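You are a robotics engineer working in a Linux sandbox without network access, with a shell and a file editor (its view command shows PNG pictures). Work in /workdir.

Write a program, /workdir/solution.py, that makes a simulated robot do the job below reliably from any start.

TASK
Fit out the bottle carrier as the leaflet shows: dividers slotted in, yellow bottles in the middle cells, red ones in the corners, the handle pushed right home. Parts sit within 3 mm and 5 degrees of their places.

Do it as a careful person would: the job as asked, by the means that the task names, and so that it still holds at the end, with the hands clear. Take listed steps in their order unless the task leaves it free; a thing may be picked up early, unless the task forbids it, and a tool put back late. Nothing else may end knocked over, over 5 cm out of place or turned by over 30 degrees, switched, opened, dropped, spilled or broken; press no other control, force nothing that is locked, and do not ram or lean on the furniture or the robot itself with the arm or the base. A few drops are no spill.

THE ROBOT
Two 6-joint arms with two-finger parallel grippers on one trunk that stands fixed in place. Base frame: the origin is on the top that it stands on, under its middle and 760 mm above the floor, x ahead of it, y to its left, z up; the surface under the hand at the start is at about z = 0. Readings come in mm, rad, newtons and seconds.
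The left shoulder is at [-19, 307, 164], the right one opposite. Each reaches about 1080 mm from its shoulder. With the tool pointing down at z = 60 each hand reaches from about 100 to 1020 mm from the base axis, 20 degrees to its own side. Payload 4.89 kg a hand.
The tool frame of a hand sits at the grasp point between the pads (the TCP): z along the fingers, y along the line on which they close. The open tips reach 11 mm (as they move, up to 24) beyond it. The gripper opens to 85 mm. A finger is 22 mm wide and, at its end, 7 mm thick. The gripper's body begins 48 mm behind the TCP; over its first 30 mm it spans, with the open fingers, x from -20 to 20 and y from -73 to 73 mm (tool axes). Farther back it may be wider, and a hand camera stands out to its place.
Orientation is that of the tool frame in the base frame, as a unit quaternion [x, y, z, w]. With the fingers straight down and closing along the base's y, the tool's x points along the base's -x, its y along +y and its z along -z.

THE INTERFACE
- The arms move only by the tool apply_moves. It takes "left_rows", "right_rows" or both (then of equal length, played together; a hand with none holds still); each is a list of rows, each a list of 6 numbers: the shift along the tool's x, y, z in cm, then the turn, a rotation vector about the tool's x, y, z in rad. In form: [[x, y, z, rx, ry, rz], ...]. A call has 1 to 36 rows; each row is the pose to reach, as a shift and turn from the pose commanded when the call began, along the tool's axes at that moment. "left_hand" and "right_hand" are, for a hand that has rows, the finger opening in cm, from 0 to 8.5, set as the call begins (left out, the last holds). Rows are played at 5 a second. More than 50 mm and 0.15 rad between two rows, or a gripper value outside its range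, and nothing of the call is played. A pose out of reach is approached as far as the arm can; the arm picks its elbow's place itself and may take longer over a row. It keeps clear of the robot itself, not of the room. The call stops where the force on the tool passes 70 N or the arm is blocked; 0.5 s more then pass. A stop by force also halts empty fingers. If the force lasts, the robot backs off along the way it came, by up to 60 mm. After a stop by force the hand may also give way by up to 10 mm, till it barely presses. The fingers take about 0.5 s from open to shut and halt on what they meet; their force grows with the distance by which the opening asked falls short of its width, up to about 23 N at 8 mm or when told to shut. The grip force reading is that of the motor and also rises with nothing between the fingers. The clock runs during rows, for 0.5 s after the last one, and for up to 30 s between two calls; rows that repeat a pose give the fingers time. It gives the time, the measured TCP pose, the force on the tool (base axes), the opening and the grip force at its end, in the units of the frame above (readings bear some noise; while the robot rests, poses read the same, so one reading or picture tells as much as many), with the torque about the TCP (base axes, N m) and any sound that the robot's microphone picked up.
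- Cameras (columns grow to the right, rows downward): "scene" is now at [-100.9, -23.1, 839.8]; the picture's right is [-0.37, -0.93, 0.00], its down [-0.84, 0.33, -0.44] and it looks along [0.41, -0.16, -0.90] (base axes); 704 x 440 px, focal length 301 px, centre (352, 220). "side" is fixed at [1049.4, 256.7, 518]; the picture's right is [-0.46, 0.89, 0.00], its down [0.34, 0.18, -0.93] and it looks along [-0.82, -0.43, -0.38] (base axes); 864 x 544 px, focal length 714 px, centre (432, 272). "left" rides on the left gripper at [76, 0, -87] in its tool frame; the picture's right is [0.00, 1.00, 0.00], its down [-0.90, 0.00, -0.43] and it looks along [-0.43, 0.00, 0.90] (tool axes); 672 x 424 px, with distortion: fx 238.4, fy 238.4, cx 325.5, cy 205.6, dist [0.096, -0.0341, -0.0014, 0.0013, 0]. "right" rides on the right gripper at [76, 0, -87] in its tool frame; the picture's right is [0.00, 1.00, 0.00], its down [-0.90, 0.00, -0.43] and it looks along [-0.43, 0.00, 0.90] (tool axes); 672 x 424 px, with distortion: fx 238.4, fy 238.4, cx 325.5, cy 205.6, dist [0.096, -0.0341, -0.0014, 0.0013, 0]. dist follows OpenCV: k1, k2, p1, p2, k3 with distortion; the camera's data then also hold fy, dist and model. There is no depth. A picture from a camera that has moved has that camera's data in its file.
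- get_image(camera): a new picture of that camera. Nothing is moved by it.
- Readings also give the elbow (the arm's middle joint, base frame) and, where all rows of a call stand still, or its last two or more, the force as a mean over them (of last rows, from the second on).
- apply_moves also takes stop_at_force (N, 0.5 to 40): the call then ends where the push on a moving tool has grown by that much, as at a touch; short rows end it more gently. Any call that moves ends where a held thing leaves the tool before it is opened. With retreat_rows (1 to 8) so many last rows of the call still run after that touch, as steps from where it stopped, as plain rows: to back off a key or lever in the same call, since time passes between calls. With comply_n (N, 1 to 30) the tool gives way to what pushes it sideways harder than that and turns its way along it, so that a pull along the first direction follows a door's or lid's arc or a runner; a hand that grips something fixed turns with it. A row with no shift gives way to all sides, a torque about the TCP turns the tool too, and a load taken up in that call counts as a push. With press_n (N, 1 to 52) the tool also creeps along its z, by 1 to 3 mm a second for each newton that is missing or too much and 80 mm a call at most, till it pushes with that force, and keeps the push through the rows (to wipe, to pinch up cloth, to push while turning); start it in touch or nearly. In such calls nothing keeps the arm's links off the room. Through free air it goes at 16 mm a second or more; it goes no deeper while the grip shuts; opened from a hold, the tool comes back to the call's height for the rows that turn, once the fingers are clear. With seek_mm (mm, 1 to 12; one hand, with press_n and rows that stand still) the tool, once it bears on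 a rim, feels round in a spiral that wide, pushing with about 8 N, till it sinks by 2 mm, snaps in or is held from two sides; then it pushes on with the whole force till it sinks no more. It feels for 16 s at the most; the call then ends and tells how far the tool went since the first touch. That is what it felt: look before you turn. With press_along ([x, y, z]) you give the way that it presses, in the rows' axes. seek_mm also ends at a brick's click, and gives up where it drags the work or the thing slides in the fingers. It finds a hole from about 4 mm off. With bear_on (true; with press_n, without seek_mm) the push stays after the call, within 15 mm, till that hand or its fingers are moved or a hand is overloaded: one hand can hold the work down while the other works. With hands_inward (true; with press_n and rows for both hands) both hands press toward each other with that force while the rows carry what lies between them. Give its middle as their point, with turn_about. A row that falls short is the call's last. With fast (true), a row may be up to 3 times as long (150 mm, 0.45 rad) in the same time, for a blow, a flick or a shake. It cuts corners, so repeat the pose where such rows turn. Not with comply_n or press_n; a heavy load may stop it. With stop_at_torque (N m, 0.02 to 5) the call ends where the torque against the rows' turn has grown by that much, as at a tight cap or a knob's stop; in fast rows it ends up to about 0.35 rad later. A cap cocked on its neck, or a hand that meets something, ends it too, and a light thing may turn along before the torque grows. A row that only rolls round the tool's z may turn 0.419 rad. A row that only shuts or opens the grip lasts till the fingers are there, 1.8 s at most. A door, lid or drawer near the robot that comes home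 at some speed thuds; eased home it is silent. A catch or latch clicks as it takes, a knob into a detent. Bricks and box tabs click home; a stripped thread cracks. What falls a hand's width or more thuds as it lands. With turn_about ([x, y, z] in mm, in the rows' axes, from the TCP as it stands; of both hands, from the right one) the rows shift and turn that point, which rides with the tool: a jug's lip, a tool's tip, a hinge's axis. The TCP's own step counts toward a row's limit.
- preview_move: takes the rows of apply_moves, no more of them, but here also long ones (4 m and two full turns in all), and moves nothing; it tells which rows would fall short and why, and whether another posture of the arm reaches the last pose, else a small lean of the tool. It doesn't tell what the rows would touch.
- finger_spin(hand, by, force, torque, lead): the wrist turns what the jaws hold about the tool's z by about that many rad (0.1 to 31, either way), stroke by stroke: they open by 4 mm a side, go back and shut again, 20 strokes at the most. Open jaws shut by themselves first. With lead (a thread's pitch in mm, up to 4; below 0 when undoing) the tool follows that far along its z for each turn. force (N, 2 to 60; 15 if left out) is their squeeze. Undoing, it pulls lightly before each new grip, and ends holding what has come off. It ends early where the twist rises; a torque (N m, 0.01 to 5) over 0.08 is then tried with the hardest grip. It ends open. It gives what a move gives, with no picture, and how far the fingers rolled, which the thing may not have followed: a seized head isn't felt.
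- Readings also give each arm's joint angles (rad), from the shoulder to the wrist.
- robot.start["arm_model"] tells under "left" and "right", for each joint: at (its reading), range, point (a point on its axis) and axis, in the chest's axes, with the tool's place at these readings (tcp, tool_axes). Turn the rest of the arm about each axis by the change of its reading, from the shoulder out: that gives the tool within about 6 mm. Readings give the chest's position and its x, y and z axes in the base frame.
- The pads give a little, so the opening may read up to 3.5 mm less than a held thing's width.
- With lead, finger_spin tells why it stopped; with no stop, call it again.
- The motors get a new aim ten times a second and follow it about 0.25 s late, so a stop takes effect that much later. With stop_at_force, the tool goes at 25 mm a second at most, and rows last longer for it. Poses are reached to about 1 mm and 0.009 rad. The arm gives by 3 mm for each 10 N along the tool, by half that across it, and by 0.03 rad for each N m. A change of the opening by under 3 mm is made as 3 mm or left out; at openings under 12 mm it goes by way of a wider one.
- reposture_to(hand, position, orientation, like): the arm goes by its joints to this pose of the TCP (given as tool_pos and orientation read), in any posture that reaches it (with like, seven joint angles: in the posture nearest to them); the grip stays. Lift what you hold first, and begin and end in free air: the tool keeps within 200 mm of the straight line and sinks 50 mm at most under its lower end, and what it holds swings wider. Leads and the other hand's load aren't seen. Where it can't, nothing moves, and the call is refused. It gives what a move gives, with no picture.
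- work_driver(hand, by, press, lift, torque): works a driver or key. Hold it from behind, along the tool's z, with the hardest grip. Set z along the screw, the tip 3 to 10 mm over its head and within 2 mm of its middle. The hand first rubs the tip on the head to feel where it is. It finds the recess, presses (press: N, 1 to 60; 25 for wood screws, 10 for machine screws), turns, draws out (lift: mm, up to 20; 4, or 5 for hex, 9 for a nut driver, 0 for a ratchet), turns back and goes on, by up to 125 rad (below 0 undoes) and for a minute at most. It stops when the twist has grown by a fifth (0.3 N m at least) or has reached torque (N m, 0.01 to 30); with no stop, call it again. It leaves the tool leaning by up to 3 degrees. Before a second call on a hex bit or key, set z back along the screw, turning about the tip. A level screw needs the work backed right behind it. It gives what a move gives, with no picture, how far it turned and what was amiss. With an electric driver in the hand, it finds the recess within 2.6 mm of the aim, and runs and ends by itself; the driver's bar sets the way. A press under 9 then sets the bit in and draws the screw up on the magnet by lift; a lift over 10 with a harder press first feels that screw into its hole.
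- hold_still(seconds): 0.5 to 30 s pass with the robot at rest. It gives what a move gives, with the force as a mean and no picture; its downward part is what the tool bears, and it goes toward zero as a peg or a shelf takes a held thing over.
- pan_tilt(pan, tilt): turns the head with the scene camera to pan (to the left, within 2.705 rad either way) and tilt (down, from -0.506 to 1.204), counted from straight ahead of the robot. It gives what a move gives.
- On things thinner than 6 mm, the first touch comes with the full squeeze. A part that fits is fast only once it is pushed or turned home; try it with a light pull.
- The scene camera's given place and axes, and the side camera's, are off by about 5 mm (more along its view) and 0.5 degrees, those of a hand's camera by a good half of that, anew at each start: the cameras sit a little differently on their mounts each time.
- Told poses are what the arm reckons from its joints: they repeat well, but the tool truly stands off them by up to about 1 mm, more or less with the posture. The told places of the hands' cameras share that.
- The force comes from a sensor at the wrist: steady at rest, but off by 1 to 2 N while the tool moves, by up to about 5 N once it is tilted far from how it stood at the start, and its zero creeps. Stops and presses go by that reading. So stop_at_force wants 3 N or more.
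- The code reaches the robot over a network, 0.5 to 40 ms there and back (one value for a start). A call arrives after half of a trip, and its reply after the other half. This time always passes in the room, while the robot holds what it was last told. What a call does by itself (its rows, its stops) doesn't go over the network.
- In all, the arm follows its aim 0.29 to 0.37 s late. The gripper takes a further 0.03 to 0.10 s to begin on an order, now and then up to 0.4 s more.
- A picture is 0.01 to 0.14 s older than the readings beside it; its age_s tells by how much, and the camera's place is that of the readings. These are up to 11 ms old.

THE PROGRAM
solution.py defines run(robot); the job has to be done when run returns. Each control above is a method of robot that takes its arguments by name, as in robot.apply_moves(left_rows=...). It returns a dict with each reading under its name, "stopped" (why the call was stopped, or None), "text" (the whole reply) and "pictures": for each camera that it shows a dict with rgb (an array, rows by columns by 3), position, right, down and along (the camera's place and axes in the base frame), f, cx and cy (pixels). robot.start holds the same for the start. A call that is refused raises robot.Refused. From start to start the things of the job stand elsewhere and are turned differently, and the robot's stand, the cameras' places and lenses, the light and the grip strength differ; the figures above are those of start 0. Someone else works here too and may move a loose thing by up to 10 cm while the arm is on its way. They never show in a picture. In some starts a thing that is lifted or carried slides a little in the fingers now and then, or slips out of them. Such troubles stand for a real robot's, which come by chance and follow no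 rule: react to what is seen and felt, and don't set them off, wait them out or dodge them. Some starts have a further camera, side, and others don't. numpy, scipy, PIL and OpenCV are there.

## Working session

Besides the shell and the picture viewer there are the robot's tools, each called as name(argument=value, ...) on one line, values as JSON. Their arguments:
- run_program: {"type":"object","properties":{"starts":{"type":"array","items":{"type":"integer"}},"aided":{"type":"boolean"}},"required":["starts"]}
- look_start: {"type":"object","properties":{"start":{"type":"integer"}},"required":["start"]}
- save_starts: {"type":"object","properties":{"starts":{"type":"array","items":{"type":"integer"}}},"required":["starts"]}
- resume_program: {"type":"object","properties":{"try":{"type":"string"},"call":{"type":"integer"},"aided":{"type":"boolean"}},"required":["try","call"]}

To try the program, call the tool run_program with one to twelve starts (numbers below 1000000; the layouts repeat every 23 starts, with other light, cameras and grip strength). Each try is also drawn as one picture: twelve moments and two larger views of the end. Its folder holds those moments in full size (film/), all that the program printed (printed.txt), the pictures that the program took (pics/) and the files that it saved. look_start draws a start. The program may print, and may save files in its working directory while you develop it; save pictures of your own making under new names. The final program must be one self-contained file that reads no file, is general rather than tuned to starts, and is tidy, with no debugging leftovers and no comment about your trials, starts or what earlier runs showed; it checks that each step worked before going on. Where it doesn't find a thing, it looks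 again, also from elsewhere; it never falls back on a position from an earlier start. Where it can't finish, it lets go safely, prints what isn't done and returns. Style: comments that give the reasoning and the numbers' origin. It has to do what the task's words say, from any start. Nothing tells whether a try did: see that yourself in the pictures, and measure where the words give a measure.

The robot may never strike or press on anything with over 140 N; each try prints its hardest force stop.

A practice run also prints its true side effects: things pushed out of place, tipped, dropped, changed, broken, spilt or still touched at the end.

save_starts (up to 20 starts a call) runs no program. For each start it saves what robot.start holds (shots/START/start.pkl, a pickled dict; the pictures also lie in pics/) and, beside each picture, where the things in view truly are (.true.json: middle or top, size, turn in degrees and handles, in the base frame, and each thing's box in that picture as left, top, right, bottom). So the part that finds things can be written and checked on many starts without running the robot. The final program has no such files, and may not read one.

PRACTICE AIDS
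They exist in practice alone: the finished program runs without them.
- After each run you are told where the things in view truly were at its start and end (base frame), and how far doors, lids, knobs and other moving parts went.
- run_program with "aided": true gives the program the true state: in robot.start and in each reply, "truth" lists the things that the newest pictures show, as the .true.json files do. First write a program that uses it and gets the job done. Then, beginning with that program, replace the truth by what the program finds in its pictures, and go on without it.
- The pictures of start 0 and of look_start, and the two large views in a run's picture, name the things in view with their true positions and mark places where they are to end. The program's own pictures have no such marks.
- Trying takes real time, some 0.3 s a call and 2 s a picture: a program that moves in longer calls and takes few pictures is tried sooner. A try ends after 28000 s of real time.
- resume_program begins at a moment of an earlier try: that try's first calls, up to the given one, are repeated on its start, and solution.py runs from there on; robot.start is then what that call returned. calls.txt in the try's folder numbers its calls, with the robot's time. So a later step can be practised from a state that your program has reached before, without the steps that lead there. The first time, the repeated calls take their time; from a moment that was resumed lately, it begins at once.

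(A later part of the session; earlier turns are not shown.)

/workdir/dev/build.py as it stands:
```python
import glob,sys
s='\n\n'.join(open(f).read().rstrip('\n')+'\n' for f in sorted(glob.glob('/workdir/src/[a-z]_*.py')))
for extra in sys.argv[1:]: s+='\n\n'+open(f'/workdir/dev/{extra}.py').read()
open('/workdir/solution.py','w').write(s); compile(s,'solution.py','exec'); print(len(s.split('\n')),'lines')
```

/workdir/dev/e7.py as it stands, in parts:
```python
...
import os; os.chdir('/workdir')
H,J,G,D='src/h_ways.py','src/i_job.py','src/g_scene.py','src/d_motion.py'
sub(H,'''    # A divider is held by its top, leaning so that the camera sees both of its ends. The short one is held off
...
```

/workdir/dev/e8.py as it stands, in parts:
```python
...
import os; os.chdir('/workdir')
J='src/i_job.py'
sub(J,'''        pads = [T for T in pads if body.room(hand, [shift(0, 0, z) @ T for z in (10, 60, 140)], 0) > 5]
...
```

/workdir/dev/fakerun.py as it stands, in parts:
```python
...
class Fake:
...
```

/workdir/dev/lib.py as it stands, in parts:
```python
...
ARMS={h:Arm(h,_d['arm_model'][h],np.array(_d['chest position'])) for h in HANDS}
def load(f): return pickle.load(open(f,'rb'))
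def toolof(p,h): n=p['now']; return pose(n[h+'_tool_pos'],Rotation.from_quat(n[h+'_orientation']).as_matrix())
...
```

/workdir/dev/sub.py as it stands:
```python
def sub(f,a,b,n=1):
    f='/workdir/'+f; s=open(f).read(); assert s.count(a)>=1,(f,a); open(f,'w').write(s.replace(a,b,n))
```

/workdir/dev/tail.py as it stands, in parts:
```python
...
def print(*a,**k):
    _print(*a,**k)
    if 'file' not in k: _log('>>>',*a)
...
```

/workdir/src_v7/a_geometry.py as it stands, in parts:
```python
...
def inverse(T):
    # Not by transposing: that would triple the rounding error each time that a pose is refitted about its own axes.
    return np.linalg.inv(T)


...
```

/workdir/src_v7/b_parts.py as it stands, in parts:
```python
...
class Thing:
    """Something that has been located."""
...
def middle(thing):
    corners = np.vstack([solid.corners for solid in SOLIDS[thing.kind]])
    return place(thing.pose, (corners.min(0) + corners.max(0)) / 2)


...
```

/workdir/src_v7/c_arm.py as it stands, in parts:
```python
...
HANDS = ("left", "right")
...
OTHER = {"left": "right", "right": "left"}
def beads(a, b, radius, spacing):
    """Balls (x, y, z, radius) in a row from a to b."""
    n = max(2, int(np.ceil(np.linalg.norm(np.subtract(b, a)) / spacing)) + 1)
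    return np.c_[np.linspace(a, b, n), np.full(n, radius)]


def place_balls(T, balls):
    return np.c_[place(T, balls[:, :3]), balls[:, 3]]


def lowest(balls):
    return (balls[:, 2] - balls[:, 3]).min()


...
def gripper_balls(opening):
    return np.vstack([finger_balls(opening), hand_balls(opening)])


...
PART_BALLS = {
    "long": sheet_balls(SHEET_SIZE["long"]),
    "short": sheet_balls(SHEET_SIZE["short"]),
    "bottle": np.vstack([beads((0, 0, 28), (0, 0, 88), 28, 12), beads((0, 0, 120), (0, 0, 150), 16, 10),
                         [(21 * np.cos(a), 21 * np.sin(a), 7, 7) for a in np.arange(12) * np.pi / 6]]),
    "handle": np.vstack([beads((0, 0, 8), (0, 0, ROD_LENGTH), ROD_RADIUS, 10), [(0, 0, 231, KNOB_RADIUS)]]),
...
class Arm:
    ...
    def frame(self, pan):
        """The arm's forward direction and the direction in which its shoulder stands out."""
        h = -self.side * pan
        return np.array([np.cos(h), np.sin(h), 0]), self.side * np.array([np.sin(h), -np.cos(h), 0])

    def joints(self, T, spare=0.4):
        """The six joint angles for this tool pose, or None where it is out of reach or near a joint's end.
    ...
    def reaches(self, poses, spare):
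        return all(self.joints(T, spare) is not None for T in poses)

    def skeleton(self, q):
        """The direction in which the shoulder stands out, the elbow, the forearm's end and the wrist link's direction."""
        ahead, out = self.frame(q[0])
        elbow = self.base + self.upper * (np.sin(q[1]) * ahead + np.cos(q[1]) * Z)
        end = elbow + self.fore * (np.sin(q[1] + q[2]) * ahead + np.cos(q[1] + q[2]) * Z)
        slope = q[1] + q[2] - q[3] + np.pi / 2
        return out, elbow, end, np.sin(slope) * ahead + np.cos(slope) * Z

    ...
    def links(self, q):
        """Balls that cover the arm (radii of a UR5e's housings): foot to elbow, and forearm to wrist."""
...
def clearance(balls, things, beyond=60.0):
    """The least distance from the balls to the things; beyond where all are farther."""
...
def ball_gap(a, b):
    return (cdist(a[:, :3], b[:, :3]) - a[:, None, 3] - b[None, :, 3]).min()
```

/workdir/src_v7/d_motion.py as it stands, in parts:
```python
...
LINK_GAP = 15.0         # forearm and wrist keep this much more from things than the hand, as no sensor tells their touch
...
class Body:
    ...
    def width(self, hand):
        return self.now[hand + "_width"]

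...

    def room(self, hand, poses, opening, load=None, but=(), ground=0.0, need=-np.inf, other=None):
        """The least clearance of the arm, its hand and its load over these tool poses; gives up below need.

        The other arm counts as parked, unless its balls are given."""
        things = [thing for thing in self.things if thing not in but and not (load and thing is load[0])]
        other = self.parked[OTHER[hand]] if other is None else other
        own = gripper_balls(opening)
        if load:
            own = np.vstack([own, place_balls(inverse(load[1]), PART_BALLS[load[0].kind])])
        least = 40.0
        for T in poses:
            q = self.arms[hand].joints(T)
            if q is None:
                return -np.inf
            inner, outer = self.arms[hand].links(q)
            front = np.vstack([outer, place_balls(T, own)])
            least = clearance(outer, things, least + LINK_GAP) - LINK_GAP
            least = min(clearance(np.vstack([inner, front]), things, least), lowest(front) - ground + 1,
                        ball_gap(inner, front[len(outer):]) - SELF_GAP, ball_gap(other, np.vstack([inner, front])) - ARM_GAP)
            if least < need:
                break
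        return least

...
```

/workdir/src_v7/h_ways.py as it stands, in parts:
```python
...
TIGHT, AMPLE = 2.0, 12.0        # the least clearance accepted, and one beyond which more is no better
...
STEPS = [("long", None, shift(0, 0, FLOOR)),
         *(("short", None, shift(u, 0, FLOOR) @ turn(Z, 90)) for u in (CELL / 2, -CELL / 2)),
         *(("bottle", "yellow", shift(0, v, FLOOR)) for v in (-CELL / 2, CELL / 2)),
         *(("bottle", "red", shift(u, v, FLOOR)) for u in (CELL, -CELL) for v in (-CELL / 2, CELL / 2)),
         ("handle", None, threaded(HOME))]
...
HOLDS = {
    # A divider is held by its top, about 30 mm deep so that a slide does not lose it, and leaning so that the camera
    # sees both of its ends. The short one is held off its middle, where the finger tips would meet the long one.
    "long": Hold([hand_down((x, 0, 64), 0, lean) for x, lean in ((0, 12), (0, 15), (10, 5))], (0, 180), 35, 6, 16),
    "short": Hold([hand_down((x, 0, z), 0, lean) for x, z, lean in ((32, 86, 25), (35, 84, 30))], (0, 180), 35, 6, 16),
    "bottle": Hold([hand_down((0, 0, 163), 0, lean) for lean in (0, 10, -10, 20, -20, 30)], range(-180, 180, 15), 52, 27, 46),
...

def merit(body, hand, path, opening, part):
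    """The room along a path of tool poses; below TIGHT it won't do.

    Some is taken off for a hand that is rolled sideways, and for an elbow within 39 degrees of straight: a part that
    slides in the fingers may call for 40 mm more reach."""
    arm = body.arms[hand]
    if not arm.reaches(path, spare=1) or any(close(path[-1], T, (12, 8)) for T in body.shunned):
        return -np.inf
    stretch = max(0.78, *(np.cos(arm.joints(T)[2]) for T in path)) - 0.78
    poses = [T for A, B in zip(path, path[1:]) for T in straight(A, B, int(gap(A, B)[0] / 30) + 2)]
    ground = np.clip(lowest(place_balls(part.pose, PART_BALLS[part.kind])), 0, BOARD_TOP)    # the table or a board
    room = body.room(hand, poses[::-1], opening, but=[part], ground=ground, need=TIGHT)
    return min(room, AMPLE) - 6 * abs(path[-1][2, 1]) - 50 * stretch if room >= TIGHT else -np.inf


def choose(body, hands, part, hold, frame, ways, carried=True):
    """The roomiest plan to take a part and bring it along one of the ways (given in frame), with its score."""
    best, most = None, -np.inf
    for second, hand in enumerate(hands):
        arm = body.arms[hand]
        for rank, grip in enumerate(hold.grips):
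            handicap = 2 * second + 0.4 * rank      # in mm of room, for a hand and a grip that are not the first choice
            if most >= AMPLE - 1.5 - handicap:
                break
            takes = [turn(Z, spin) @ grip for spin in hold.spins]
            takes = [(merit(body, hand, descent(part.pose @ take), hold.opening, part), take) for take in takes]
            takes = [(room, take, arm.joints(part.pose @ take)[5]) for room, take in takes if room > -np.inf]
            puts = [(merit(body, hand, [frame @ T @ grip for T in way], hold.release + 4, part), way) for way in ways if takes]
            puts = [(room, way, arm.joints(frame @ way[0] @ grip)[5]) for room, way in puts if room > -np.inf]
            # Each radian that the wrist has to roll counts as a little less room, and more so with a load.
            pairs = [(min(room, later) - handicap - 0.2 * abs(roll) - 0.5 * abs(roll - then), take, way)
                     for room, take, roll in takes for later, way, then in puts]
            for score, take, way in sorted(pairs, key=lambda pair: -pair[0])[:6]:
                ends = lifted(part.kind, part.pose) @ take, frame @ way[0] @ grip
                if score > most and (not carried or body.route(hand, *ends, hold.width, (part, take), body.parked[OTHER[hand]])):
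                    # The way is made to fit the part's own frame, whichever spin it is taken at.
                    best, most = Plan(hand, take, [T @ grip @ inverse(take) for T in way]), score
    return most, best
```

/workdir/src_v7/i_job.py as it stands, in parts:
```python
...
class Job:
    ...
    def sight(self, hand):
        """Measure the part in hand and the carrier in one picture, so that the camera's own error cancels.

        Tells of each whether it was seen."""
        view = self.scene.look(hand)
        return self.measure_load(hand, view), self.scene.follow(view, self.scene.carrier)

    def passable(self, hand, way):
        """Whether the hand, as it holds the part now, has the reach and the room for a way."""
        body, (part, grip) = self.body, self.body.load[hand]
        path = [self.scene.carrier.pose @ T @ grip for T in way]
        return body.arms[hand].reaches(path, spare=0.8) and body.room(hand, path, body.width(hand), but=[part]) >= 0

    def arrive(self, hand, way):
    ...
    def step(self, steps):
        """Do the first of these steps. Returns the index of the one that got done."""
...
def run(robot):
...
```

```bash
cd /workdir/dev; cat t_c.py; cat lib.py; cat fakerun.py; cat resume.py
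```

```text
from fakerun import *
from fakerun import _ch
f=Fake(102); job=Job(f); job.scene.look_down(); b=job.body; s=job.scene
p=load(glob.glob('/workdir/runs/042_start102/118_*')[0]); s.things.clear()
for k,T,c,seated in p['things']:
    t=Thing(k,np.array(T),c); s.things.append(t)
    if k=='carrier': s.carrier=t
    if seated: s.seats[t]=inverse(s.carrier.pose)@t.pose
part=[t for t in s.loose() if t.kind=='bottle' and not upright(t)][0]; print(part.pose)
H=HOLDS['fallen bottle']; arm=b.arms['right']
for g in H.grips:
    out=[]
    for sp in H.spins:
        T=part.pose@turn(Z,sp)@g; path=descent(T)
        out.append((round(merit(b,'right',path,H.opening,part),1),[arm.joints(P,1) is not None for P in path],round(b.room('right',path,H.opening,but=[part]),1)))
    print(g[:3,3],*out)
def parts(hand,T,op):
    q=b.arms[hand].joints(T); inner,outer=b.arms[hand].links(q); own=place_balls(T,gripper_balls(op)); front=np.vstack([outer,own])
    print(q,T[:3,2],'outer',[(t.kind,round(clearance(outer,[t]))) for t in s.things if clearance(outer,[t])<30],'own',[(t.kind,middle(t).round(),round(clearance(own,[t]))) for t in s.things if clearance(own,[t])<20],'self',ball_gap(inner,own).round(),'low',lowest(front).round())
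for g in H.grips[:2]:
    for sp in (0,22,-22):
        for P in descent(part.pose@turn(Z,sp)@g): parts('right',P,68)
import glob,pickle,sys,os,time
sys.path.insert(0,'/workdir/dev')
for _f in sorted(glob.glob('/workdir/src/[a-z]_*.py')): exec(compile(open(_f).read(),_f,'exec'))
_d=pickle.load(open('/workdir/shots/12/start.pkl','rb'))
ARMS={h:Arm(h,_d['arm_model'][h],np.array(_d['chest position'])) for h in HANDS}
def load(f): return pickle.load(open(f,'rb'))
def toolof(p,h): n=p['now']; return pose(n[h+'_tool_pos'],Rotation.from_quat(n[h+'_orientation']).as_matrix())
def blockers(p):
    n=p['now']; cam=np.array(p['position'])
    b=np.vstack([x for h in HANDS for x in (*ARMS[h].links(np.delete(n[h+'_joint angles'],2)),place_balls(toolof(p,h),gripper_balls(n[h+'_width'])))])
    return b[np.linalg.norm(b[:,:3]-cam,axis=1)>b[:,3]+30]
def view(f,corr=np.eye(4)):
    p=load(f) if isinstance(f,str) else f; v=View(p,corr,blockers(p)); v.p=p; v.name=f if isinstance(f,str) else ''; return v
NAMES={'long':'long divider','short':'short divider','handle':'carrier handle','carrier':'bottle carrier'}
def true_pose(kind,t):
    c=np.array(t['centre'])
    if kind=='carrier': return pose((*c[:2],0))@turn(Z,t['yaw'])
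    if kind in('long','short'): return pose(c)@turn(Z,t['yaw'])@shift(0,0,-t['size'][2]/2)
    if kind=='bottle': return pose((*c[:2],t['foot_top_z'][0]))
    return pose(c)@turn(Z,t['yaw']+90)@shift(-121)@turn(Y,90)
def true_things(truth):
    out=[]
    for t in truth:
        kind=next((k for k,v in NAMES.items() if v==t['name']),'bottle' if 'small' in t['name'] else None)
        if kind: th=Thing(kind,true_pose(kind,t),t['name'].split()[1] if kind=='bottle' else None); th.t=t; out.append(th)
    return out
def draw(v,items,scale=2,crop=None,gain=1.3,label=''):
    im=np.clip(cv2.resize(v.p['rgb'][:,:,::-1],None,fx=scale,fy=scale,interpolation=cv2.INTER_CUBIC)*float(gain),0,255).astype(np.uint8)
    for th,others in items:
        e=Edges(v,th,others)
        if not len(e.at): continue
        o,w=e.nearest(1.2)
        for a,oo,ww in zip(e.at,o,w):
            c=(0,255,0) if abs(oo)<.8 and ww>.4 else (0,0,255) if ww>.4 else (255,128,0)
            cv2.circle(im,tuple(np.rint(((a+.5)*scale-.5)*16).astype(int)),16,c,-1,cv2.LINE_AA,4)
    if crop: im=im[int(crop[1]*scale):int(crop[3]*scale),int(crop[0]*scale):int(crop[2]*scale)].copy()
    cv2.putText(im,label or os.path.basename(v.name),(8,22),0,.6,(0,255,255),2); return im
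def sheet(ims,cols,out='/workdir/dev/m.png'):
    H=max(i.shape[0] for i in ims);W=max(i.shape[1] for i in ims)
    ims=[cv2.copyMakeBorder(i,0,H-i.shape[0],0,W-i.shape[1],0) for i in ims]
    while len(ims)%cols: ims.append(np.zeros_like(ims[0]))
    cv2.imwrite(out,np.vstack([np.hstack(ims[i:i+cols]) for i in range(0,len(ims),cols)]))
np.set_printoptions(precision=2,suppress=True,linewidth=170)
@lru_cache(None)
def cal(run):
    out={}
    for h,tag in(('right','r'),('left','l')):
        V=[view(f) for f in sorted(glob.glob(f'/workdir/runs/{run}/*cal{tag}.pkl'))]
        oth=[t for t in true_things(V[0].p['truth']) if t.kind!='carrier']
        y={'0':-117,'2':-117,'7':-117,'8':-17}[run.split('start')[1]]
        out[h],out['C']=calibrate(V,Thing('carrier',pose((228,y-4,0))@turn(Z,-88)),oth)
    out['scene']=np.eye(4); return out
def cview(run,i):
    f=glob.glob(f'/workdir/runs/{run}/{i:03d}_*pkl')[0] if isinstance(i,int) else i; p=load(f); v=view(p,cal(run)[p['camera']]); v.name=f; return v
def lview(run,i):
    f=glob.glob(f'/workdir/runs/{run}/{i:03d}_*pkl')[0]; p=load(f); v=view(p,p['mount']); v.name=f
    v.things=[Thing(k,T,c) for k,T,c,s in p['things']]; v.carrier=next((t for t in v.things if t.kind=='carrier'),None)
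    v.held=next((v.things[i] for i,G in p['load'].values()),None); return v
def raw(v,scale=2,crop=None,gain=1.3): return draw(v,[],scale,crop,gain)
import sys,time,io,contextlib,numpy as np
sys.path.insert(0,'/workdir/dev')
import lib,types,truth,pickle
from lib import *
class Fake:
    class Refused(Exception): pass
    def __init__(s,n):
        s.start=pickle.load(open(f'/workdir/shots/{n}/start.pkl','rb')); s.now=dict(s.start); s.now['text']=''; s.now['stopped']=None
        s.b=Body(s); s.T={h:s.b.tool(h) for h in HANDS}; s.t=0; s.calls=0; s.n=n; s.w=10
    def set(s,h,T,q=None):
        s.T[h]=T; q=s.b.arms[h].joints(T) if q is None else q; assert q is not None
        s.now=dict(s.now); s.now[h+'_tool_pos']=T[:3,3].round(1).tolist(); s.now[h+'_orientation']=Rotation.from_matrix(T[:3,:3]).as_quat().tolist(); s.now[h+'_joint angles']=np.insert(q,2,0).tolist(); s.now['t']=round(s.t,1)
    def apply_moves(s,**a):
        h='left' if 'left_rows' in a else 'right'; rows=a[h+'_rows']; assert 1<=len(rows)<=36
        P=np.eye(4); s.calls+=1
        for r in rows:
            Q=pose(np.array(r[:3])*10,rotation(r[3:])); d,g=gap(P,Q); assert d<=50 and g<=8.59,(d,g); P=Q
            s.t+=max(.2,d/25 if 'stop_at_force' in a else 0)
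        s.t+=.5; s.set(h,s.T[h]@P)
        if h+'_hand' in a: assert 0<=a[h+'_hand']<=8.5; s.now[h+'_width']=a[h+'_hand']*10 or s.w
        return s.now
    def reposture_to(s,hand,position,orientation,like): s.set(hand,pose(position,Rotation.from_quat(orientation).as_matrix()),np.delete(like,2)); return s.now
    def pan_tilt(s,**a): return s.now
LOG=[]
def survey(self,first=False):
    r=self.body.robot
    if not first: raise Stuck('resurvey')
    T=truth.things(r.n); th=true_things(T)
    for t in th:
        if t.kind=='bottle' and t.t['tilt']>45: t.pose=pose(t.t['centre'])@turn(Z,{6:-72,15:49}[r.n%23])@shift(-82.5)@ON_SIDE
    if not any(t.kind=='carrier' for t in th): th.append(Thing('carrier',pose((225,{228:-117,278:-67,328:-17}[[int(t['centre'][1]) for t in T if 'carafe' in t['name']][0]],0))@turn(Z,-90)))
    self.look_down(); self.things+=th; self.carrier=[t for t in th if t.kind=='carrier'][0]; self.move_carrier(self.carrier.pose)
    for hand in('right','left'):
        a=len(self.look_from(hand,[hand_down(self.carrier.pose[:3,3]+290*Z,SIDE[hand]*yaw,10) for yaw in (0,90,-90)])),len(self.look_from(hand,self.lookouts(hand,False)))
        if a!=(3,2): LOG.append(('views',hand,a))
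def look(self,camera):
    for hand,load in self.body.load.items():
        if load: load[0].pose=self.body.tool(hand)@inverse(load[1])
Scene.survey=survey; Scene.look=look; Scene.follow=lambda *a,**k:True
class F:
    def __init__(s,views,thing,*a,**k): s.thing=thing; s.pose=thing.pose; s.support=1 if thing.kind!='handle' or len(a)<3 or abs(thing.pose[1,3]-(a[2][1,3]+101-BALANCED))<3 else .9; s.count=199
lib.Fit=F; lib.shows_colour=lambda *a:True
_shut=Job.shut
def shut(self,part,plan,hold): self.body.robot.w=hold.width; _shut(self,part,plan,hold)
Job.shut=shut
_press=Job.press
def press(self,*a): r=_press(self,*a); return r if r is None else 0
Job.press=press
_move=Job.move
def move(self,hand,*p,**k):
    if k.get('step')==2: assert self.body.legs(hand,self.body.aim[hand],[T@self.body.load[hand][1] for T in p],1,2); return 'touched'
    return _move(self,hand,*p,**k)
Job.move=move
_go=Body.go
def go(self,hand,*g,**k):
    if k.get('step')==3: return 'touched'
    return _go(self,hand,*g,**k)
Body.go=go
_lf=Scene.look_from
def lf(self,hand,poses):
    r=_lf(self,hand,poses)
    if len(r)!=len(poses): LOG.append(f'LOOK{len(r)}/{len(poses)}')
    return r
Scene.look_from=lf
_ch=lib.choose
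def ch(body,hands,part,*a,**k):
    r=_ch(body,hands,part,*a,**k); LOG.append(f"{part.kind[0]}{r[1].hand[0].upper() if r[1] else ''}{r[0]:.0f}"+(f"/{angle_between((part.pose@r[1].hold)[:3,2],-Z):.0f}" if r[1] else '')); return r
lib.choose=ch
if __name__=='__main__':
  for n in map(int,sys.argv[1:]):
    f=Fake(n); t=time.time(); o=io.StringIO(); LOG.clear()
    with contextlib.redirect_stdout(o): run(f)
    print(n,'t',round(f.t),'calls',f.calls,'cpu',round(time.time()-t),*LOG,o.getvalue().replace('\n',' | '),flush=True)
"""python resume.py RUN PIC script : builds solution.py = src + tail + state of that picture + dev/script.py (defines trial(job))."""
import sys,glob,pickle,base64,subprocess,numpy as np
run,pic,script=sys.argv[1],int(sys.argv[2]),sys.argv[3]
P=[pickle.load(open(f,'rb')) for f in sorted(glob.glob(f'/workdir/runs/{run}/[0-9]*.pkl'))[:pic]]
p=P[-1]; mounts={q['camera']:q['mount'].tolist() for q in P}
n=int(run.split('start')[1]); st=pickle.load(open(f'/workdir/shots/{n%23}/start.pkl','rb'))
state=dict(mounts=mounts,things=[(k,T.tolist(),c,s) for k,T,c,s in p['things']],load={h:(i,G.tolist()) for h,(i,G) in p['load'].items()},now=p['now'],arm_model=st['arm_model'])
state['now']={k:v for k,v in state['now'].items() if k!='text'}
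open('/workdir/dev/state.py','w').write(f'''_STATE={state!r}
def _run(robot):
    robot.start={{**_STATE['now'],'arm_model':_STATE['arm_model']}}
    job=Job(robot); s=job.scene; s.things.clear()
    for k,T,c,seated in _STATE['things']:
        t=Thing(k.replace('mast','fixtures'),np.array(T),c); s.things.append(t)
        if k=='carrier': s.carrier=t
        if seated: s.seats[t]=inverse(s.carrier.pose)@t.pose
    s.mounts.update({{k:np.array(v) for k,v in _STATE['mounts'].items()}})
    for h,(i,G) in _STATE['load'].items(): job.body.load[h]=(s.things[i],np.array(G)); job.origin=s.things[i].pose; job.hold=HOLDS[s.things[i].kind]
    trial(job)
''')
subprocess.run(['python','/workdir/dev/build.py','tail','state',script])
calls=[l.split() for l in open(f'/workdir/runs/{run}/calls.txt') if 'get_image' in l]; print('try',run,'call',calls[pic-1+len(calls)-len(glob.glob(f"/workdir/runs/{run}/[0-9]*.pkl"))][0])
```

```bash
cd /workdir/dev; cat > t_self.py <<'E'
from lib import *
import re
def parts(p,h):
    arm=ARMS[h]; q=np.delete(p['now'][h+'_joint angles'],2); T=toolof(p,h)
    inner,outer=arm.links(q); g=place_balls(T,gripper_balls(p['now'][h+'_width']))
    out={'q':q,'hand':ball_gap(inner,g)}
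    if h in p['load']:
        i,G=p['load'][h]; k=p['things'][i][0]; L=place_balls(T@inverse(G),PART_BALLS[k]); out['load']=ball_gap(inner,L)
    n=len(inner)
    # groups
    o,elbow,end,link=arm.skeleton(q); wrist=end+arm.wrist_out*o
    gi={'foot':beads(arm.base*(1,1,0)+60*Z,arm.base+15*Z,64,40),'sh':beads(arm.base,arm.base+(arm.shoulder_out+20)*o,62,25),'up':beads(arm.base+arm.shoulder_out*o,elbow+arm.shoulder_out*o,52,40)}
    go={'w1':beads(end-15*o,wrist,43,30),'w2':beads(wrist-15*link,wrist+arm.wrist*link,43,30),'hand':g}
    for a in gi:
        out[a]={b:round(ball_gap(gi[a],go[b])) for b in go}
    th=[Thing(k,np.array(T),c) for k,T,c,s in p['things']]
    out['things']=[(t.kind,middle(t).round(),round(clearance(inner,[t]))) for t in th if clearance(inner,[t])<40]
    return out
for i in (74,75,76,77,78):
    p=load(glob.glob(f'/workdir/runs/044_start122/{i:03d}_*')[0]); print(i,toolof(p,'right')[:3,3],toolof(p,'right')[:3,2],parts(p,'right'))
a=ARMS['right']; print(a.base,a.upper,a.fore,a.shoulder_out,a.fore_out,a.wrist_out,a.wrist,a.hand)
E
python t_self.py; ls /workdir/runs/044_start122 | tail -20; ls /workdir/runs/044_start122/film
```

```text
74 [ 346.6 -216.7  214.9] [-0.14 -0.   -0.99] {'q': array([ 0.21, -0.29,  2.13,  1.7 ,  1.54, -1.36]), 'hand': np.float64(230.8451197797288), 'load': np.float64(232.0075630751981), 'foot': {'w1': 280, 'w2': 295, 'hand': 256}, 'sh': {'w1': 293, 'w2': 286, 'hand': 231}, 'up': {'w1': 238, 'w2': 225, 'hand': 238}, 'things': []}
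75 [ 279.2 -397.2  214.9] [-0.14  0.04 -0.99] {'q': array([-0.5 , -0.7 ,  2.32,  1.48,  1.61, -2.08]), 'hand': np.float64(101.97806163700841), 'load': np.float64(73.18365870405569), 'foot': {'w1': 206, 'w2': 230, 'hand': 130}, 'sh': {'w1': 222, 'w2': 219, 'hand': 102}, 'up': {'w1': 191, 'w2': 182, 'hand': 113}, 'things': [('carrier', array([ 225., -116.,  110.]), 18), ('bottle', array([ 192., -182.,   90.]), 32)]}
76 [ 230.2 -398.   216.4] [-0.14  0.06 -0.99] {'q': array([-0.68, -0.91,  2.37,  1.31,  1.61, -2.25]), 'hand': np.float64(42.354066115933335), 'load': np.float64(7.029212539655603), 'foot': {'w1': 189, 'w2': 218, 'hand': 85}, 'sh': {'w1': 206, 'w2': 206, 'hand': 42}, 'up': {'w1': 180, 'w2': 172, 'hand': 53}, 'things': [('fixtures', array([200.,   0., 650.]), 18), ('carrier', array([ 225., -116.,  110.]), 20), ('handle', array([ 228., -358.,  199.]), 6)]}
77 [ 228.4 -362.5  215.9] [-0.14  0.06 -0.99] {'q': array([-0.49, -0.89,  2.36,  1.32,  1.59, -2.07]), 'hand': np.float64(44.30547658199248), 'load': np.float64(26.588717273152668), 'foot': {'w1': 191, 'w2': 219, 'hand': 91}, 'sh': {'w1': 207, 'w2': 207, 'hand': 44}, 'up': {'w1': 181, 'w2': 173, 'hand': 54}, 'things': [('carrier', array([ 225., -116.,  110.]), 18), ('handle', array([ 225., -323.,  198.]), 24), ('bottle', array([ 192., -182.,   90.]), 32)]}
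78 [ 227.8 -245.4  217.1] [-0.14  0.06 -0.99] {'q': array([ 0.12, -0.69,  2.32,  1.5 ,  1.5 , -1.46]), 'hand': np.float64(107.48756438271326), 'load': np.float64(105.55467306100982), 'foot': {'w1': 208, 'w2': 232, 'hand': 155}, 'sh': {'w1': 223, 'w2': 220, 'hand': 107}, 'up': {'w1': 193, 'w2': 183, 'hand': 118}, 'things': []}
[  60.  -419.9  164. ] 425.007031644677 392.010841460857 138.04017528728292 6.967776285421905 133.9626159813015 99.9888 242.01499
073_review.pkl
074_sight.pkl
075_sight.pkl
076_sight.pkl
077_sight.pkl
078_sight.pkl
079_push_home.pkl
080_push_home.pkl
081_sight.pkl
082_sight.pkl
083_shows.pkl
084_shows.pkl
085_shows.pkl
calls.txt
film
film.png
log.txt
pics
printed.txt
solution.py
00_0s.png
01_25s.png
02_56s.png
03_99s.png
04_131s.png
05_190s.png
06_225s.png
07_288s.png
08_361s.png
09_451s.png
10_569s.png
11_675s.png
```

```bash
cd /workdir; grep -h "CHOSE handle" runs/04[2-4]_*/log.txt | awk 'NR%2==1' | cut -c1-140; cd dev; cat > t_self2.py <<'E'
from lib import *
for d in sorted(glob.glob('/workdir/runs/04[2-4]_*')):
    best=(999,)
    for f in sorted(glob.glob(d+'/*sight.pkl'))[-12:]:
        p=load(f)
        for h,(i,G) in p['load'].items():
            k=p['things'][i][0]
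            q=np.delete(p['now'][h+'_joint angles'],2); T=toolof(p,h); inner,outer=ARMS[h].links(q)
            g=ball_gap(inner,place_balls(T@inverse(G),PART_BALLS[k]))
            cy=[t[1][1,3] for t in p['things'] if t[0]=='carrier'][0]
            best=min(best,(round(g),k,h,round(cy),round(ball_gap(inner,place_balls(T,gripper_balls(16)))),T[:3,2].round(2).tolist()))
    print(os.path.basename(d),int(d.split('start')[1])%23,best)
E
python t_self2.py
```

```text
CHOSE handle [161.0, 258.0, 31.0] 7.5 ('left', [-17.0, 0.0, 160.0], 'lean', 0.0) cpu 42
CHOSE handle [161.0, 253.0, 31.0] 5.9 ('left', [-17.0, 2.0, 163.0], 'lean', 13.0) cpu 46
CHOSE handle [162.0, 160.0, 31.0] 3.3 ('right', [-17.0, 2.0, 160.0], 'lean', 8.0) cpu 40
CHOSE handle [162.0, 245.0, 31.0] 5.7 ('left', [-17.0, 2.0, 163.0], 'lean', 13.0) cpu 37
CHOSE handle [158.0, 187.0, 31.0] 5.3 ('left', [-17.0, 2.0, 160.0], 'lean', 8.0) cpu 39
CHOSE handle [161.0, 171.0, 32.0] 3.6 ('left', [-17.0, 2.0, 157.0], 'lean', 13.0) cpu 66
CHOSE handle [149.0, 166.0, 31.0] 2.3 ('left', [-17.0, 2.0, 157.0], 'lean', 13.0) cpu 58
CHOSE handle [148.0, 168.0, 32.0] 3.5 ('left', [-17.0, 2.0, 157.0], 'lean', 13.0) cpu 50
CHOSE handle [171.0, 246.0, 31.0] 5.5 ('left', [-17.0, 2.0, 163.0], 'lean', 13.0) cpu 41
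CHOSE handle [158.0, 155.0, 32.0] 3.9 ('right', [-17.0, 2.0, 160.0], 'lean', 8.0) cpu 46
CHOSE handle [166.0, 163.0, 31.0] 2.6 ('right', [-17.0, 2.0, 160.0], 'lean', 8.0) cpu 38
CHOSE handle [148.0, 213.0, 31.0] 6.0 ('left', [-17.0, 2.0, 160.0], 'lean', 8.0) cpu 38
CHOSE handle [158.0, 160.0, 32.0] 3.6 ('right', [-17.0, 2.0, 160.0], 'lean', 8.0) cpu 42
CHOSE handle [156.0, 157.0, 31.0] 2.9 ('right', [-17.0, 2.0, 160.0], 'lean', 8.0) cpu 43
CHOSE handle [164.0, 148.0, 31.0] 5.8 ('right', [-17.0, 0.0, 160.0], 'lean', 0.0) cpu 39
CHOSE handle [164.0, 164.0, 31.0] 3.0 ('right', [-17.0, 2.0, 160.0], 'lean', 8.0) cpu 43
CHOSE handle [165.0, 150.0, 31.0] 5.8 ('right', [-17.0, 0.0, 160.0], 'lean', 0.0) cpu 43
CHOSE handle [164.0, 270.0, 31.0] 5.6 ('left', [-17.0, 2.0, 163.0], 'lean', 13.0) cpu 38
CHOSE handle [182.0, 253.0, 31.0] 9.2 ('left', [-17.0, 0.0, 160.0], 'lean', 0.0) cpu 38
CHOSE handle [149.0, 166.0, 31.0] 2.5 ('left', [-17.0, 2.0, 157.0], 'lean', 13.0) cpu 52
CHOSE handle [161.0, 260.0, 31.0] 5.6 ('left', [-17.0, 2.0, 163.0], 'lean', 13.0) cpu 38
CHOSE handle [164.0, 254.0, 31.0] 6.3 ('left', [-17.0, 2.0, 163.0], 'lean', 13.0) cpu 38
CHOSE handle [162.0, 160.0, 30.0] 2.3 ('right', [-17.0, 2.0, 160.0], 'lean', 8.0) cpu 42
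CHOSE handle [161.0, 246.0, 31.0] 5.9 ('left', [-17.0, 2.0, 163.0], 'lean', 13.0) cpu 44
CHOSE handle [156.0, 187.0, 32.0] 6.5 ('left', [-17.0, 2.0, 160.0], 'lean', 8.0) cpu 40
CHOSE handle [161.0, 170.0, 32.0] 3.7 ('left', [-17.0, 2.0, 157.0], 'lean', 13.0) cpu 54
CHOSE handle [170.0, 247.0, 31.0] 6.2 ('left', [-17.0, 2.0, 163.0], 'lean', 13.0) cpu 42
042_start102 10 (215, 'bottle', 'right', -115, 198, [-0.0, -0.0, -1.0])
042_start103 11 (293, 'handle', 'left', -17, 277, [-0.0, -0.02, -1.0])
042_start104 12 (295, 'handle', 'left', -17, 279, [-0.0, -0.02, -1.0])
042_start105 13 (14, 'handle', 'right', -116, 48, [-0.14, 0.01, -0.99])
042_start106 14 (295, 'handle', 'left', -18, 279, [0.01, 0.0, -1.0])
042_start108 16 (320, 'bottle', 'right', -67, 316, [-0.17, 0.29, -0.94])
042_start109 17 (253, 'bottle', 'right', -116, 240, [-0.01, 0.33, -0.94])
042_start98 6 (268, 'bottle', 'right', -115, 262, [0.0, 0.17, -0.99])
043_start102 10 (251, 'bottle', 'right', -117, 236, [-0.01, 0.34, -0.94])
043_start110 18 (295, 'handle', 'left', -18, 280, [-0.0, 0.0, -1.0])
043_start112 20 (16, 'handle', 'right', -116, 51, [-0.15, 0.0, -0.99])
043_start115 0 (11, 'handle', 'right', -118, 47, [-0.14, 0.01, -0.99])
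043_start116 1 (308, 'bottle', 'right', -66, 287, [-0.0, 0.34, -0.94])
043_start117 2 (12, 'handle', 'right', -115, 46, [-0.14, 0.01, -0.99])
043_start118 3 (16, 'handle', 'right', -116, 51, [-0.14, 0.01, -0.99])
043_start119 4 (12, 'handle', 'right', -115, 48, [-0.13, 0.01, -0.99])
044_start120 5 (10, 'handle', 'right', -117, 46, [-0.14, 0.01, -0.99])
044_start122 7 (7, 'handle', 'right', -116, 42, [-0.14, 0.06, -0.99])
044_start123 8 (292, 'handle', 'left', -15, 277, [0.0, 0.0, -1.0])
044_start124 9 (293, 'handle', 'left', -16, 279, [0.0, 0.0, -1.0])
044_start125 10 (250, 'bottle', 'right', -116, 235, [-0.01, 0.34, -0.94])
044_start126 11 (292, 'handle', 'left', -15, 278, [0.0, 0.01, -1.0])
044_start127 12 (294, 'handle', 'left', -16, 279, [0.0, 0.0, -1.0])
044_start128 13 (14, 'handle', 'right', -116, 49, [-0.14, 0.0, -0.99])
044_start129 14 (293, 'handle', 'left', -16, 278, [0.0, 0.0, -1.0])
044_start131 16 (319, 'bottle', 'right', -67, 315, [-0.17, 0.29, -0.94])
044_start132 17 (255, 'bottle', 'right', -113, 240, [-0.0, 0.34, -0.94])
044_start133 18 (293, 'handle', 'left', -16, 277, [0.01, -0.0, -1.0])
```

```bash
cd /workdir/dev; cat > e9.py <<'E'
from sub import sub
sub('src/d_motion.py','''    def room(self, hand, poses, opening, load=None, but=(), ground=0.0, need=-np.inf, other=None):
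        """The least clearance of the arm, its hand and its load over these tool poses; gives up below need.

        The other arm counts as parked, unless its balls are given."""
        things = [thing for thing in self.things if thing not in but and not (load and thing is load[0])]
        other = self.parked[OTHER[hand]] if other is None else other
        own = gripper_balls(opening)
        if load:
''','''    def room(self, hand, poses, opening, load=None, but=(), ground=0.0, need=-np.inf, other=None, fitting=False):
        """The least clearance of the arm, its hand and its load over these tool poses; gives up below need.

        The other arm counts as parked, unless its balls are given. A load that is being fitted has only the robot to avoid."""
        things = [thing for thing in self.things if thing not in but and not (load and thing is load[0])]
        other = self.parked[OTHER[hand]] if other is None else other
        own = bare = gripper_balls(opening)
        if load:
''')
sub('src/d_motion.py','''            least = clearance(outer, things, least + LINK_GAP) - LINK_GAP
            least = min(clearance(np.vstack([inner, front]), things, least), lowest(front) - ground + 1,
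''','''            exposed = front[:len(outer) + len(bare)] if fitting else front
            least = clearance(outer, things, least + LINK_GAP) - LINK_GAP
            least = min(clearance(np.vstack([inner, exposed]), things, least), lowest(exposed) - ground + 1,
''')
sub('src/h_ways.py','''def merit(body, hand, path, opening, part):
    """The room along a path of tool poses; below TIGHT it won't do.
''','''def merit(body, hand, path, opening, part, grip=None):
    """The room along a path of tool poses, to a part or with the part in a grip; below TIGHT it won't do.
''')
sub('src/h_ways.py','''    room = body.room(hand, poses[::-1], opening, but=[part], ground=ground, need=TIGHT)
''','''    load = None if grip is None else (part, grip)
    room = body.room(hand, poses[::-1], opening, load, but=[part], ground=ground, need=TIGHT, fitting=True)
''')
sub('src/h_ways.py','hold.release + 4, part), way)','hold.release + 4, part, grip), way)')
sub('src/i_job.py','''        body, (part, grip) = self.body, self.body.load[hand]
        path = [self.scene.carrier.pose @ T @ grip for T in way]
        return body.arms[hand].reaches(path, spare=0.8) and body.room(hand, path, body.width(hand), but=[part]) >= 0
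''','''        body, load = self.body, self.body.load[hand]
        path = [self.scene.carrier.pose @ T @ load[1] for T in way]
        return body.arms[hand].reaches(path, spare=0.8) and body.room(hand, path, body.width(hand), load, fitting=True) >= 0
''')
E
python e9.py; (python fakerun.py 0 1 2 3 4 5 6 7 8 9 10 11 > f1.txt & python fakerun.py 12 13 14 15 16 17 18 19 20 21 22 122 > f2.txt; wait); cat f1.txt f2.txt
```

```text
0 t 575 calls 155 cpu 14 lL11/12 sL9/30 sL9/30 bR11/20 bR12/0 bR12/0 bR12/0 bR10/20 bR10/10 hR3/8 hR12/0 The carrier is fitted out. | 
1 t 566 calls 155 cpu 12 lL10/12 sL9/30 sL9/30 bR11/10 bR12/0 bR12/0 bR12/0 bR9/20 bR11/10 hL6/8 hL12/0 The carrier is fitted out. | 
2 t 562 calls 154 cpu 12 lL10/12 sL9/30 sL9/30 bR11/20 bR12/0 bR12/0 bR12/0 bR9/20 bR10/20 hR3/8 hR12/0 The carrier is fitted out. | 
3 t 563 calls 154 cpu 13 lL10/12 sL9/30 sL9/30 bR10/20 bR12/0 bR12/0 bR12/0 bR9/20 bR10/20 hR3/8 hR12/0 The carrier is fitted out. | 
4 t 564 calls 154 cpu 16 lL10/5 sL9/30 sL9/30 bR10/30 bR11/10 bR12/0 bR12/0 bR9/20 bR10/20 hR3/0 hR12/0 The carrier is fitted out. | 
5 t 562 calls 154 cpu 14 lL10/12 sL9/30 sL9/30 bL5/30 bR11/0 bR10/20 bR12/0 bR12/0 bR9/20 bR10/20 hR3/8 hR12/0 The carrier is fitted out. | 
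6 t 608 calls 166 cpu 17 lL10/12 sL9/30 sL9/30 bR10/20 bR12/0 bR12/0 bR11/20 bR11/10 bR0/37 bR12/0 hL3/13 hL12/0 The carrier is fitted out. | 
7 t 573 calls 154 cpu 14 lL11/12 sL9/30 sL9/30 bR11/20 bR12/0 bR12/0 bR12/0 bR9/20 bR10/20 hR3/0 hR12/0 The carrier is fitted out. | 
8 t 576 calls 156 cpu 12 lL10/5 sL9/30 sL9/30 bR12/0 bR12/0 bR12/0 bR12/0 bR12/0 bR8/30 hL6/13 hL12/0 The carrier is fitted out. | 
9 t 567 calls 156 cpu 11 lL10/12 sL9/30 sL9/30 bR12/0 bR12/0 bR12/0 bR12/0 bR10/10 bR12/0 hL9/0 hL12/0 The carrier is fitted out. | 
10 t 567 calls 155 cpu 13 lL10/12 sL9/30 sL9/30 bR11/20 bR12/0 bR12/0 bR12/0 bR9/20 bR10/20 hL3/13 hL12/0 The carrier is fitted out. | 
11 t 559 calls 155 cpu 13 lL11/12 sL9/30 sL9/30 bR12/0 bR12/0 bR12/0 bR12/0 bR12/0 bR10/20 hL7/0 hL12/0 The carrier is fitted out. | 
12 t 577 calls 156 cpu 12 lL10/12 sL9/30 sL9/30 bR12/0 bR12/0 bR12/0 bR12/0 bR10/10 bR12/0 hL6/13 hL12/0 The carrier is fitted out. | 
13 t 572 calls 155 cpu 14 lL10/5 sL9/30 sL9/30 bR11/20 bR12/0 bR12/0 bR12/0 bR9/20 bR10/20 hR3/8 hR12/0 The carrier is fitted out. | 
14 t 574 calls 156 cpu 12 lL10/5 sL9/30 sL9/30 bR12/0 bR12/0 bR12/0 bR12/0 bR12/0 bR9/20 hL6/13 hL12/0 The carrier is fitted out. | 
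15 t 606 calls 166 cpu 15 lL10/12 sL9/30 sL9/30 bR12/10 bR12/0 bR12/0 bR10/20 bR12/0 bR10/30 bL12/0 hL6/8 hL12/0 The carrier is fitted out. | 
16 t 556 calls 155 cpu 14 lL10/5 sL9/30 sL9/30 bR12/10 bR12/0 bR12/0 bR12/0 bR12/0 bR10/20 hL6/8 hL12/0 The carrier is fitted out. | 
17 t 575 calls 155 cpu 14 lL10/5 sL9/30 sL9/30 bR11/20 bR12/0 bR12/0 bR12/0 bR9/20 bR10/20 hR3/8 hR12/0 The carrier is fitted out. | 
18 t 569 calls 156 cpu 13 lL10/12 sL9/30 sL9/30 bR12/0 bR12/0 bR12/0 bR12/0 bR9/20 bR12/0 hL6/0 hL12/0 The carrier is fitted out. | 
19 t 572 calls 156 cpu 11 lL10/12 sL9/30 sL9/30 bR12/0 bR12/0 bR12/0 bR12/0 bR12/0 bR10/20 hL6/13 hL12/0 The carrier is fitted out. | 
20 t 576 calls 155 cpu 13 lL10/12 sL9/30 sL9/30 bR10/20 bR12/0 bR12/0 bR12/0 bR9/20 bR10/20 hR3/8 hR12/0 The carrier is fitted out. | 
21 t 560 calls 153 cpu 13 lL10/12 sL9/30 sL9/30 bR10/20 bR12/0 bR12/0 bR12/0 bR9/20 bR10/20 hR3/0 hR12/0 The carrier is fitted out. | 
22 t 561 calls 154 cpu 14 lL10/5 sL9/30 sL9/30 bR11/20 bR12/0 bR12/0 bR12/0 bR9/20 bR10/20 hR3/0 hR12/0 The carrier is fitted out. | 
122 t 577 calls 156 cpu 15 lL11/12 sL9/30 sL9/30 bR11/20 bR12/0 bR12/0 bR12/0 bR9/20 bR10/20 hR3/0 hR12/0 The carrier is fitted out. | 
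```

```bash
cd /workdir/dev; cat > t_self3.py <<'E'
from fakerun import *
import fakerun
_c=lib.choose
def ch2(body,hands,part,hold,frame,ways,**k):
    r=_c(body,hands,part,hold,frame,ways,**k)
    if part.kind=='handle' and hold is HOLDS['handle']:
        for hand in HANDS:
            arm=body.arms[hand]
            for grip in hold.grips[:8]:
                out=[]
                for way in ways:
                    path=[frame@T@grip for T in way]
                    m=merit(body,hand,path,hold.release+4,part,grip)
                    if m>-np.inf:
                        g=min(ball_gap(arm.links(arm.joints(T))[0],place_balls(T@inverse(grip),PART_BALLS['handle'])) for T in path)
                        out.append((round(m,1),round(g),path[-1][:3,2].round(2).tolist()))
                if out: print(hand,grip[:3,3].round(),out,file=sys.stderr)
        p=r[1]; print('CHOSEN',p.hand,r[0],(frame@p.way[-1]@p.hold)[:3,:3].round(2).tolist(),file=sys.stderr)
    return r
lib.choose=ch2
for n in map(int,sys.argv[1:]):
    with contextlib.redirect_stdout(io.StringIO()): run(Fake(n))
E
python t_self3.py 122 2>&1 | sed 's/np.float64//g'
```

```text
left [-13.   0. 160.] [((1.8), 342, [0.0, -0.0, -1.0]), ((4.0), 318, [-0.14, -0.0, -0.99])]
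left [-13.   0. 160.] [((1.8), 342, [0.0, -0.0, -1.0]), ((4.0), 318, [-0.14, -0.0, -0.99])]
left [-17.   0. 160.] [((1.3), 341, [0.0, -0.0, -1.0]), ((3.7), 316, [-0.14, -0.0, -0.99])]
left [-17.   0. 160.] [((1.3), 341, [0.0, -0.0, -1.0]), ((3.7), 316, [-0.14, -0.0, -0.99])]
right [-13.   0. 160.] [((8.2), 36, [-0.44, -0.0, -0.9])]
right [-13.   0. 160.] [((8.2), 36, [-0.44, -0.0, -0.9])]
right [-17.   0. 160.] [((8.6), 36, [-0.44, -0.0, -0.9])]
right [-17.   0. 160.] [((8.6), 36, [-0.44, -0.0, -0.9])]
CHOSEN right 3.425196136999428 [[0.0, -0.9, -0.44], [-1.0, -0.0, -0.0], [0.0, 0.44, -0.9]]
```

```bash
cd /workdir/dev; cat x_go.py; grep -n "STEP ('handle" -B8 -A8 ../runs/044_start122/log.txt | cut -c1-200; grep -n "STEP ('handle" -B8 ../runs/044_start120/log.txt | grep PIC
```

```text
def trial(job):
    job.scene.survey()
    left=[s for s in STEPS if not any(close(s[2],q,(5,190)) and p.kind==s[0] for p,q in job.scene.seats.items())]
    print('step done',job.step(left))
547-  r t545.9 n9 f8.0 p[258.1, -50.0, 175.2] F[0.6, -1.7, -2.2] M[0.23, 0.02, -0.03] w26.4 leg<advance<_step stopped in row 4 (right hand): TOUCH
548-  r t547.7 n4 f p[258.0, -50.0, 175.2] F[0.2, -1.6, 0.5] M[0.23, 0.01, -0.02] w46.0 grip<release<_step 
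549-  r t549.7 n7 f p[258.3, -51.0, 268.1] F[0.5, -1.5, -0.3] M[0.2, 0.06, -0.03] w46.0 rise<_step 
550-PIC 071_shows right shows<settle<_step cpu 37
551-      fit carrier s0.66 n355 [0.3, 0.0, -0.3, -0.1] sd[0.13, 0.11, 0.32, 0.09] ERR[-0.6, -0.8, -0.8] tilt 0/0.0 dyaw -0.0 fit
552-      fit carrier s0.66 n355 [0.3, 0.0, -0.3, -0.1] sd[0.13, 0.12, 0.32, 0.09] ERR[-0.6, -0.8, -0.8] tilt 0/0.0 dyaw -0.0 fit
553-      fit bottle s0.78 n92 [0.2, -0.2, 1.0] sd[0.25, 0.36, 1.14] ERR[-0.4, -0.0, -0.3] tilt 0/0.0 shows
554-SETTLED True
555:=== STEP ('handle', None) [-118.0, 0.0, 199.0]
556-CHOSE handle [165.0, 150.0, 31.0] 5.8 ('right', [-17.0, 0.0, 160.0], 'lean', 0.0) cpu 43
557-  r t561.0 n23 f p[165.5, 110.6, 268.9] F[0.5, -1.4, 0.7] M[0.2, 0.07, 0.01] w36.0 travel<reach<take 
558-PIC 072_review right review<reach<take cpu 43
559-      fit handle s0.90 n150 [0.1, -0.8, 0.8, 0.1] sd[0.49, 0.14, 0.23, 0.12] ERR[-0.3, -1.2, -0.1] tilt 90/90.0 fit
560-      fit handle s0.91 n150 [0.1, -0.9, 1.1, 0.1] sd[0.48, 0.14, 0.25, 0.12] ERR[-0.3, -1.5, -0.1] tilt 90/90.0 fit
561-      fit handle s0.91 n148 [0.0, -0.9, 1.1, 0.1, -0.6] sd[2.51, 0.14, 0.34, 0.12, 1.16] ERR[-0.3, -1.6, -0.1] tilt 90/89.4 fit
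562-  r t569.1 n10 f8.0 p[164.1, 110.1, 103.1] F[0.2, -1.1, 0.8] M[0.14, 0.02, -0.01] w36.0 reach<take<_step 
563-PIC 073_review right review<reach<take cpu 43
530-PIC 069_shows right shows<settle<_step cpu 39
```

```bash
cd /workdir/dev; cat > x_h.py <<'E'
def trial(job):
    job.scene.things.append(Thing('bottle', job.scene.carrier.pose @ STEPS[-2][2], 'red')); job.scene.seats[job.scene.things[-1]]=STEPS[-2][2]
    print('step done',job.step([STEPS[-1]]))
E
python resume.py 044_start122 71 x_h; grep -c . state.py; python - <<'E'
import pickle
p=pickle.load(open('/workdir/runs/044_start122/071_shows.pkl','rb')); print([(k,c,s) for k,T,c,s in p['things']])
E
```

```text
2018 lines
try 044_start122 call 218
11
[('fixtures', None, False), ('carrier', None, False), ('handle', None, False), ('long', None, True), ('short', None, True), ('short', None, True), ('bottle', 'yellow', True), ('bottle', 'yellow', True), ('bottle', 'red', True), ('bottle', 'red', True), ('bottle', 'red', True)]
```

resume_program(try="044_start122", call=218, aided=true)

```text
start 122: the program ran to its end; ended at 670 s after 39 calls; force stops 0; side effects: none; picture: runs/045_start122/film.png
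truly, at the start (base frame, mm): long divider middle [391.0, 151.0, 52.0], turned -90.0 degrees; short divider middle [268.0, 162.0, 60.0], turned 0.0 degrees; short divider middle [267.0, 72.0, 60.0], turned 0.0 degrees; carrier handle middle [164.0, 151.0, 31.0], turned 180.0 degrees; small red bottle middle [319.0, -408.0, 97.0], turned -107.0 degrees; small yellow bottle middle [319.0, -496.0, 97.0], turned -90.0 degrees; small red bottle middle [309.0, -291.0, 97.0], turned 170.0 degrees; small red bottle middle [225.0, -497.0, 97.0], turned -107.0 degrees; small yellow bottle middle [224.0, -321.0, 97.0], turned -90.0 degrees; small red bottle middle [225.0, -409.0, 97.0], turned -73.0 degrees; bottle carrier middle [225.0, -117.0, 110.0], turned -90.0 degrees; bottle carrier leaflet middle [551.0, -459.0, 133.0], turned -91.0 degrees; glass middle [600.0, 77.0, 45.0], turned 179.0 degrees; divider board middle [286.0, 152.0, 19.0], turned -90.0 degrees; bottle board middle [272.0, -408.0, 7.0], turned -90.0 degrees; water carafe middle [610.0, 228.0, 105.0], turned 180.0 degrees
truly, at the end (base frame, mm): long divider middle [225.0, -115.0, 46.0], turned -90.0 degrees; short divider middle [226.0, -149.0, 54.0], turned 0.0 degrees; short divider middle [225.0, -83.0, 54.0], turned 0.0 degrees; carrier handle middle [225.0, -118.0, 199.0], turned -180.0 degrees; small red bottle middle [193.0, -180.0, 91.0], turned -61.0 degrees; small yellow bottle middle [192.0, -115.0, 91.0], turned -18.0 degrees; small red bottle middle [259.0, -181.0, 91.0], turned -160.0 degrees; small red bottle middle [258.0, -51.0, 91.0], turned -93.0 degrees; small yellow bottle middle [258.0, -116.0, 91.0], turned -44.0 degrees; small red bottle middle [193.0, -50.0, 91.0],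 turned -147.0 degrees; bottle carrier middle [225.0, -115.0, 110.0], turned -90.0 degrees; bottle board middle [272.0, -408.0, 7.0], turned -90.0 degrees; divider board middle [286.0, 150.0, 19.0], turned -90.0 degrees
step done 0
```

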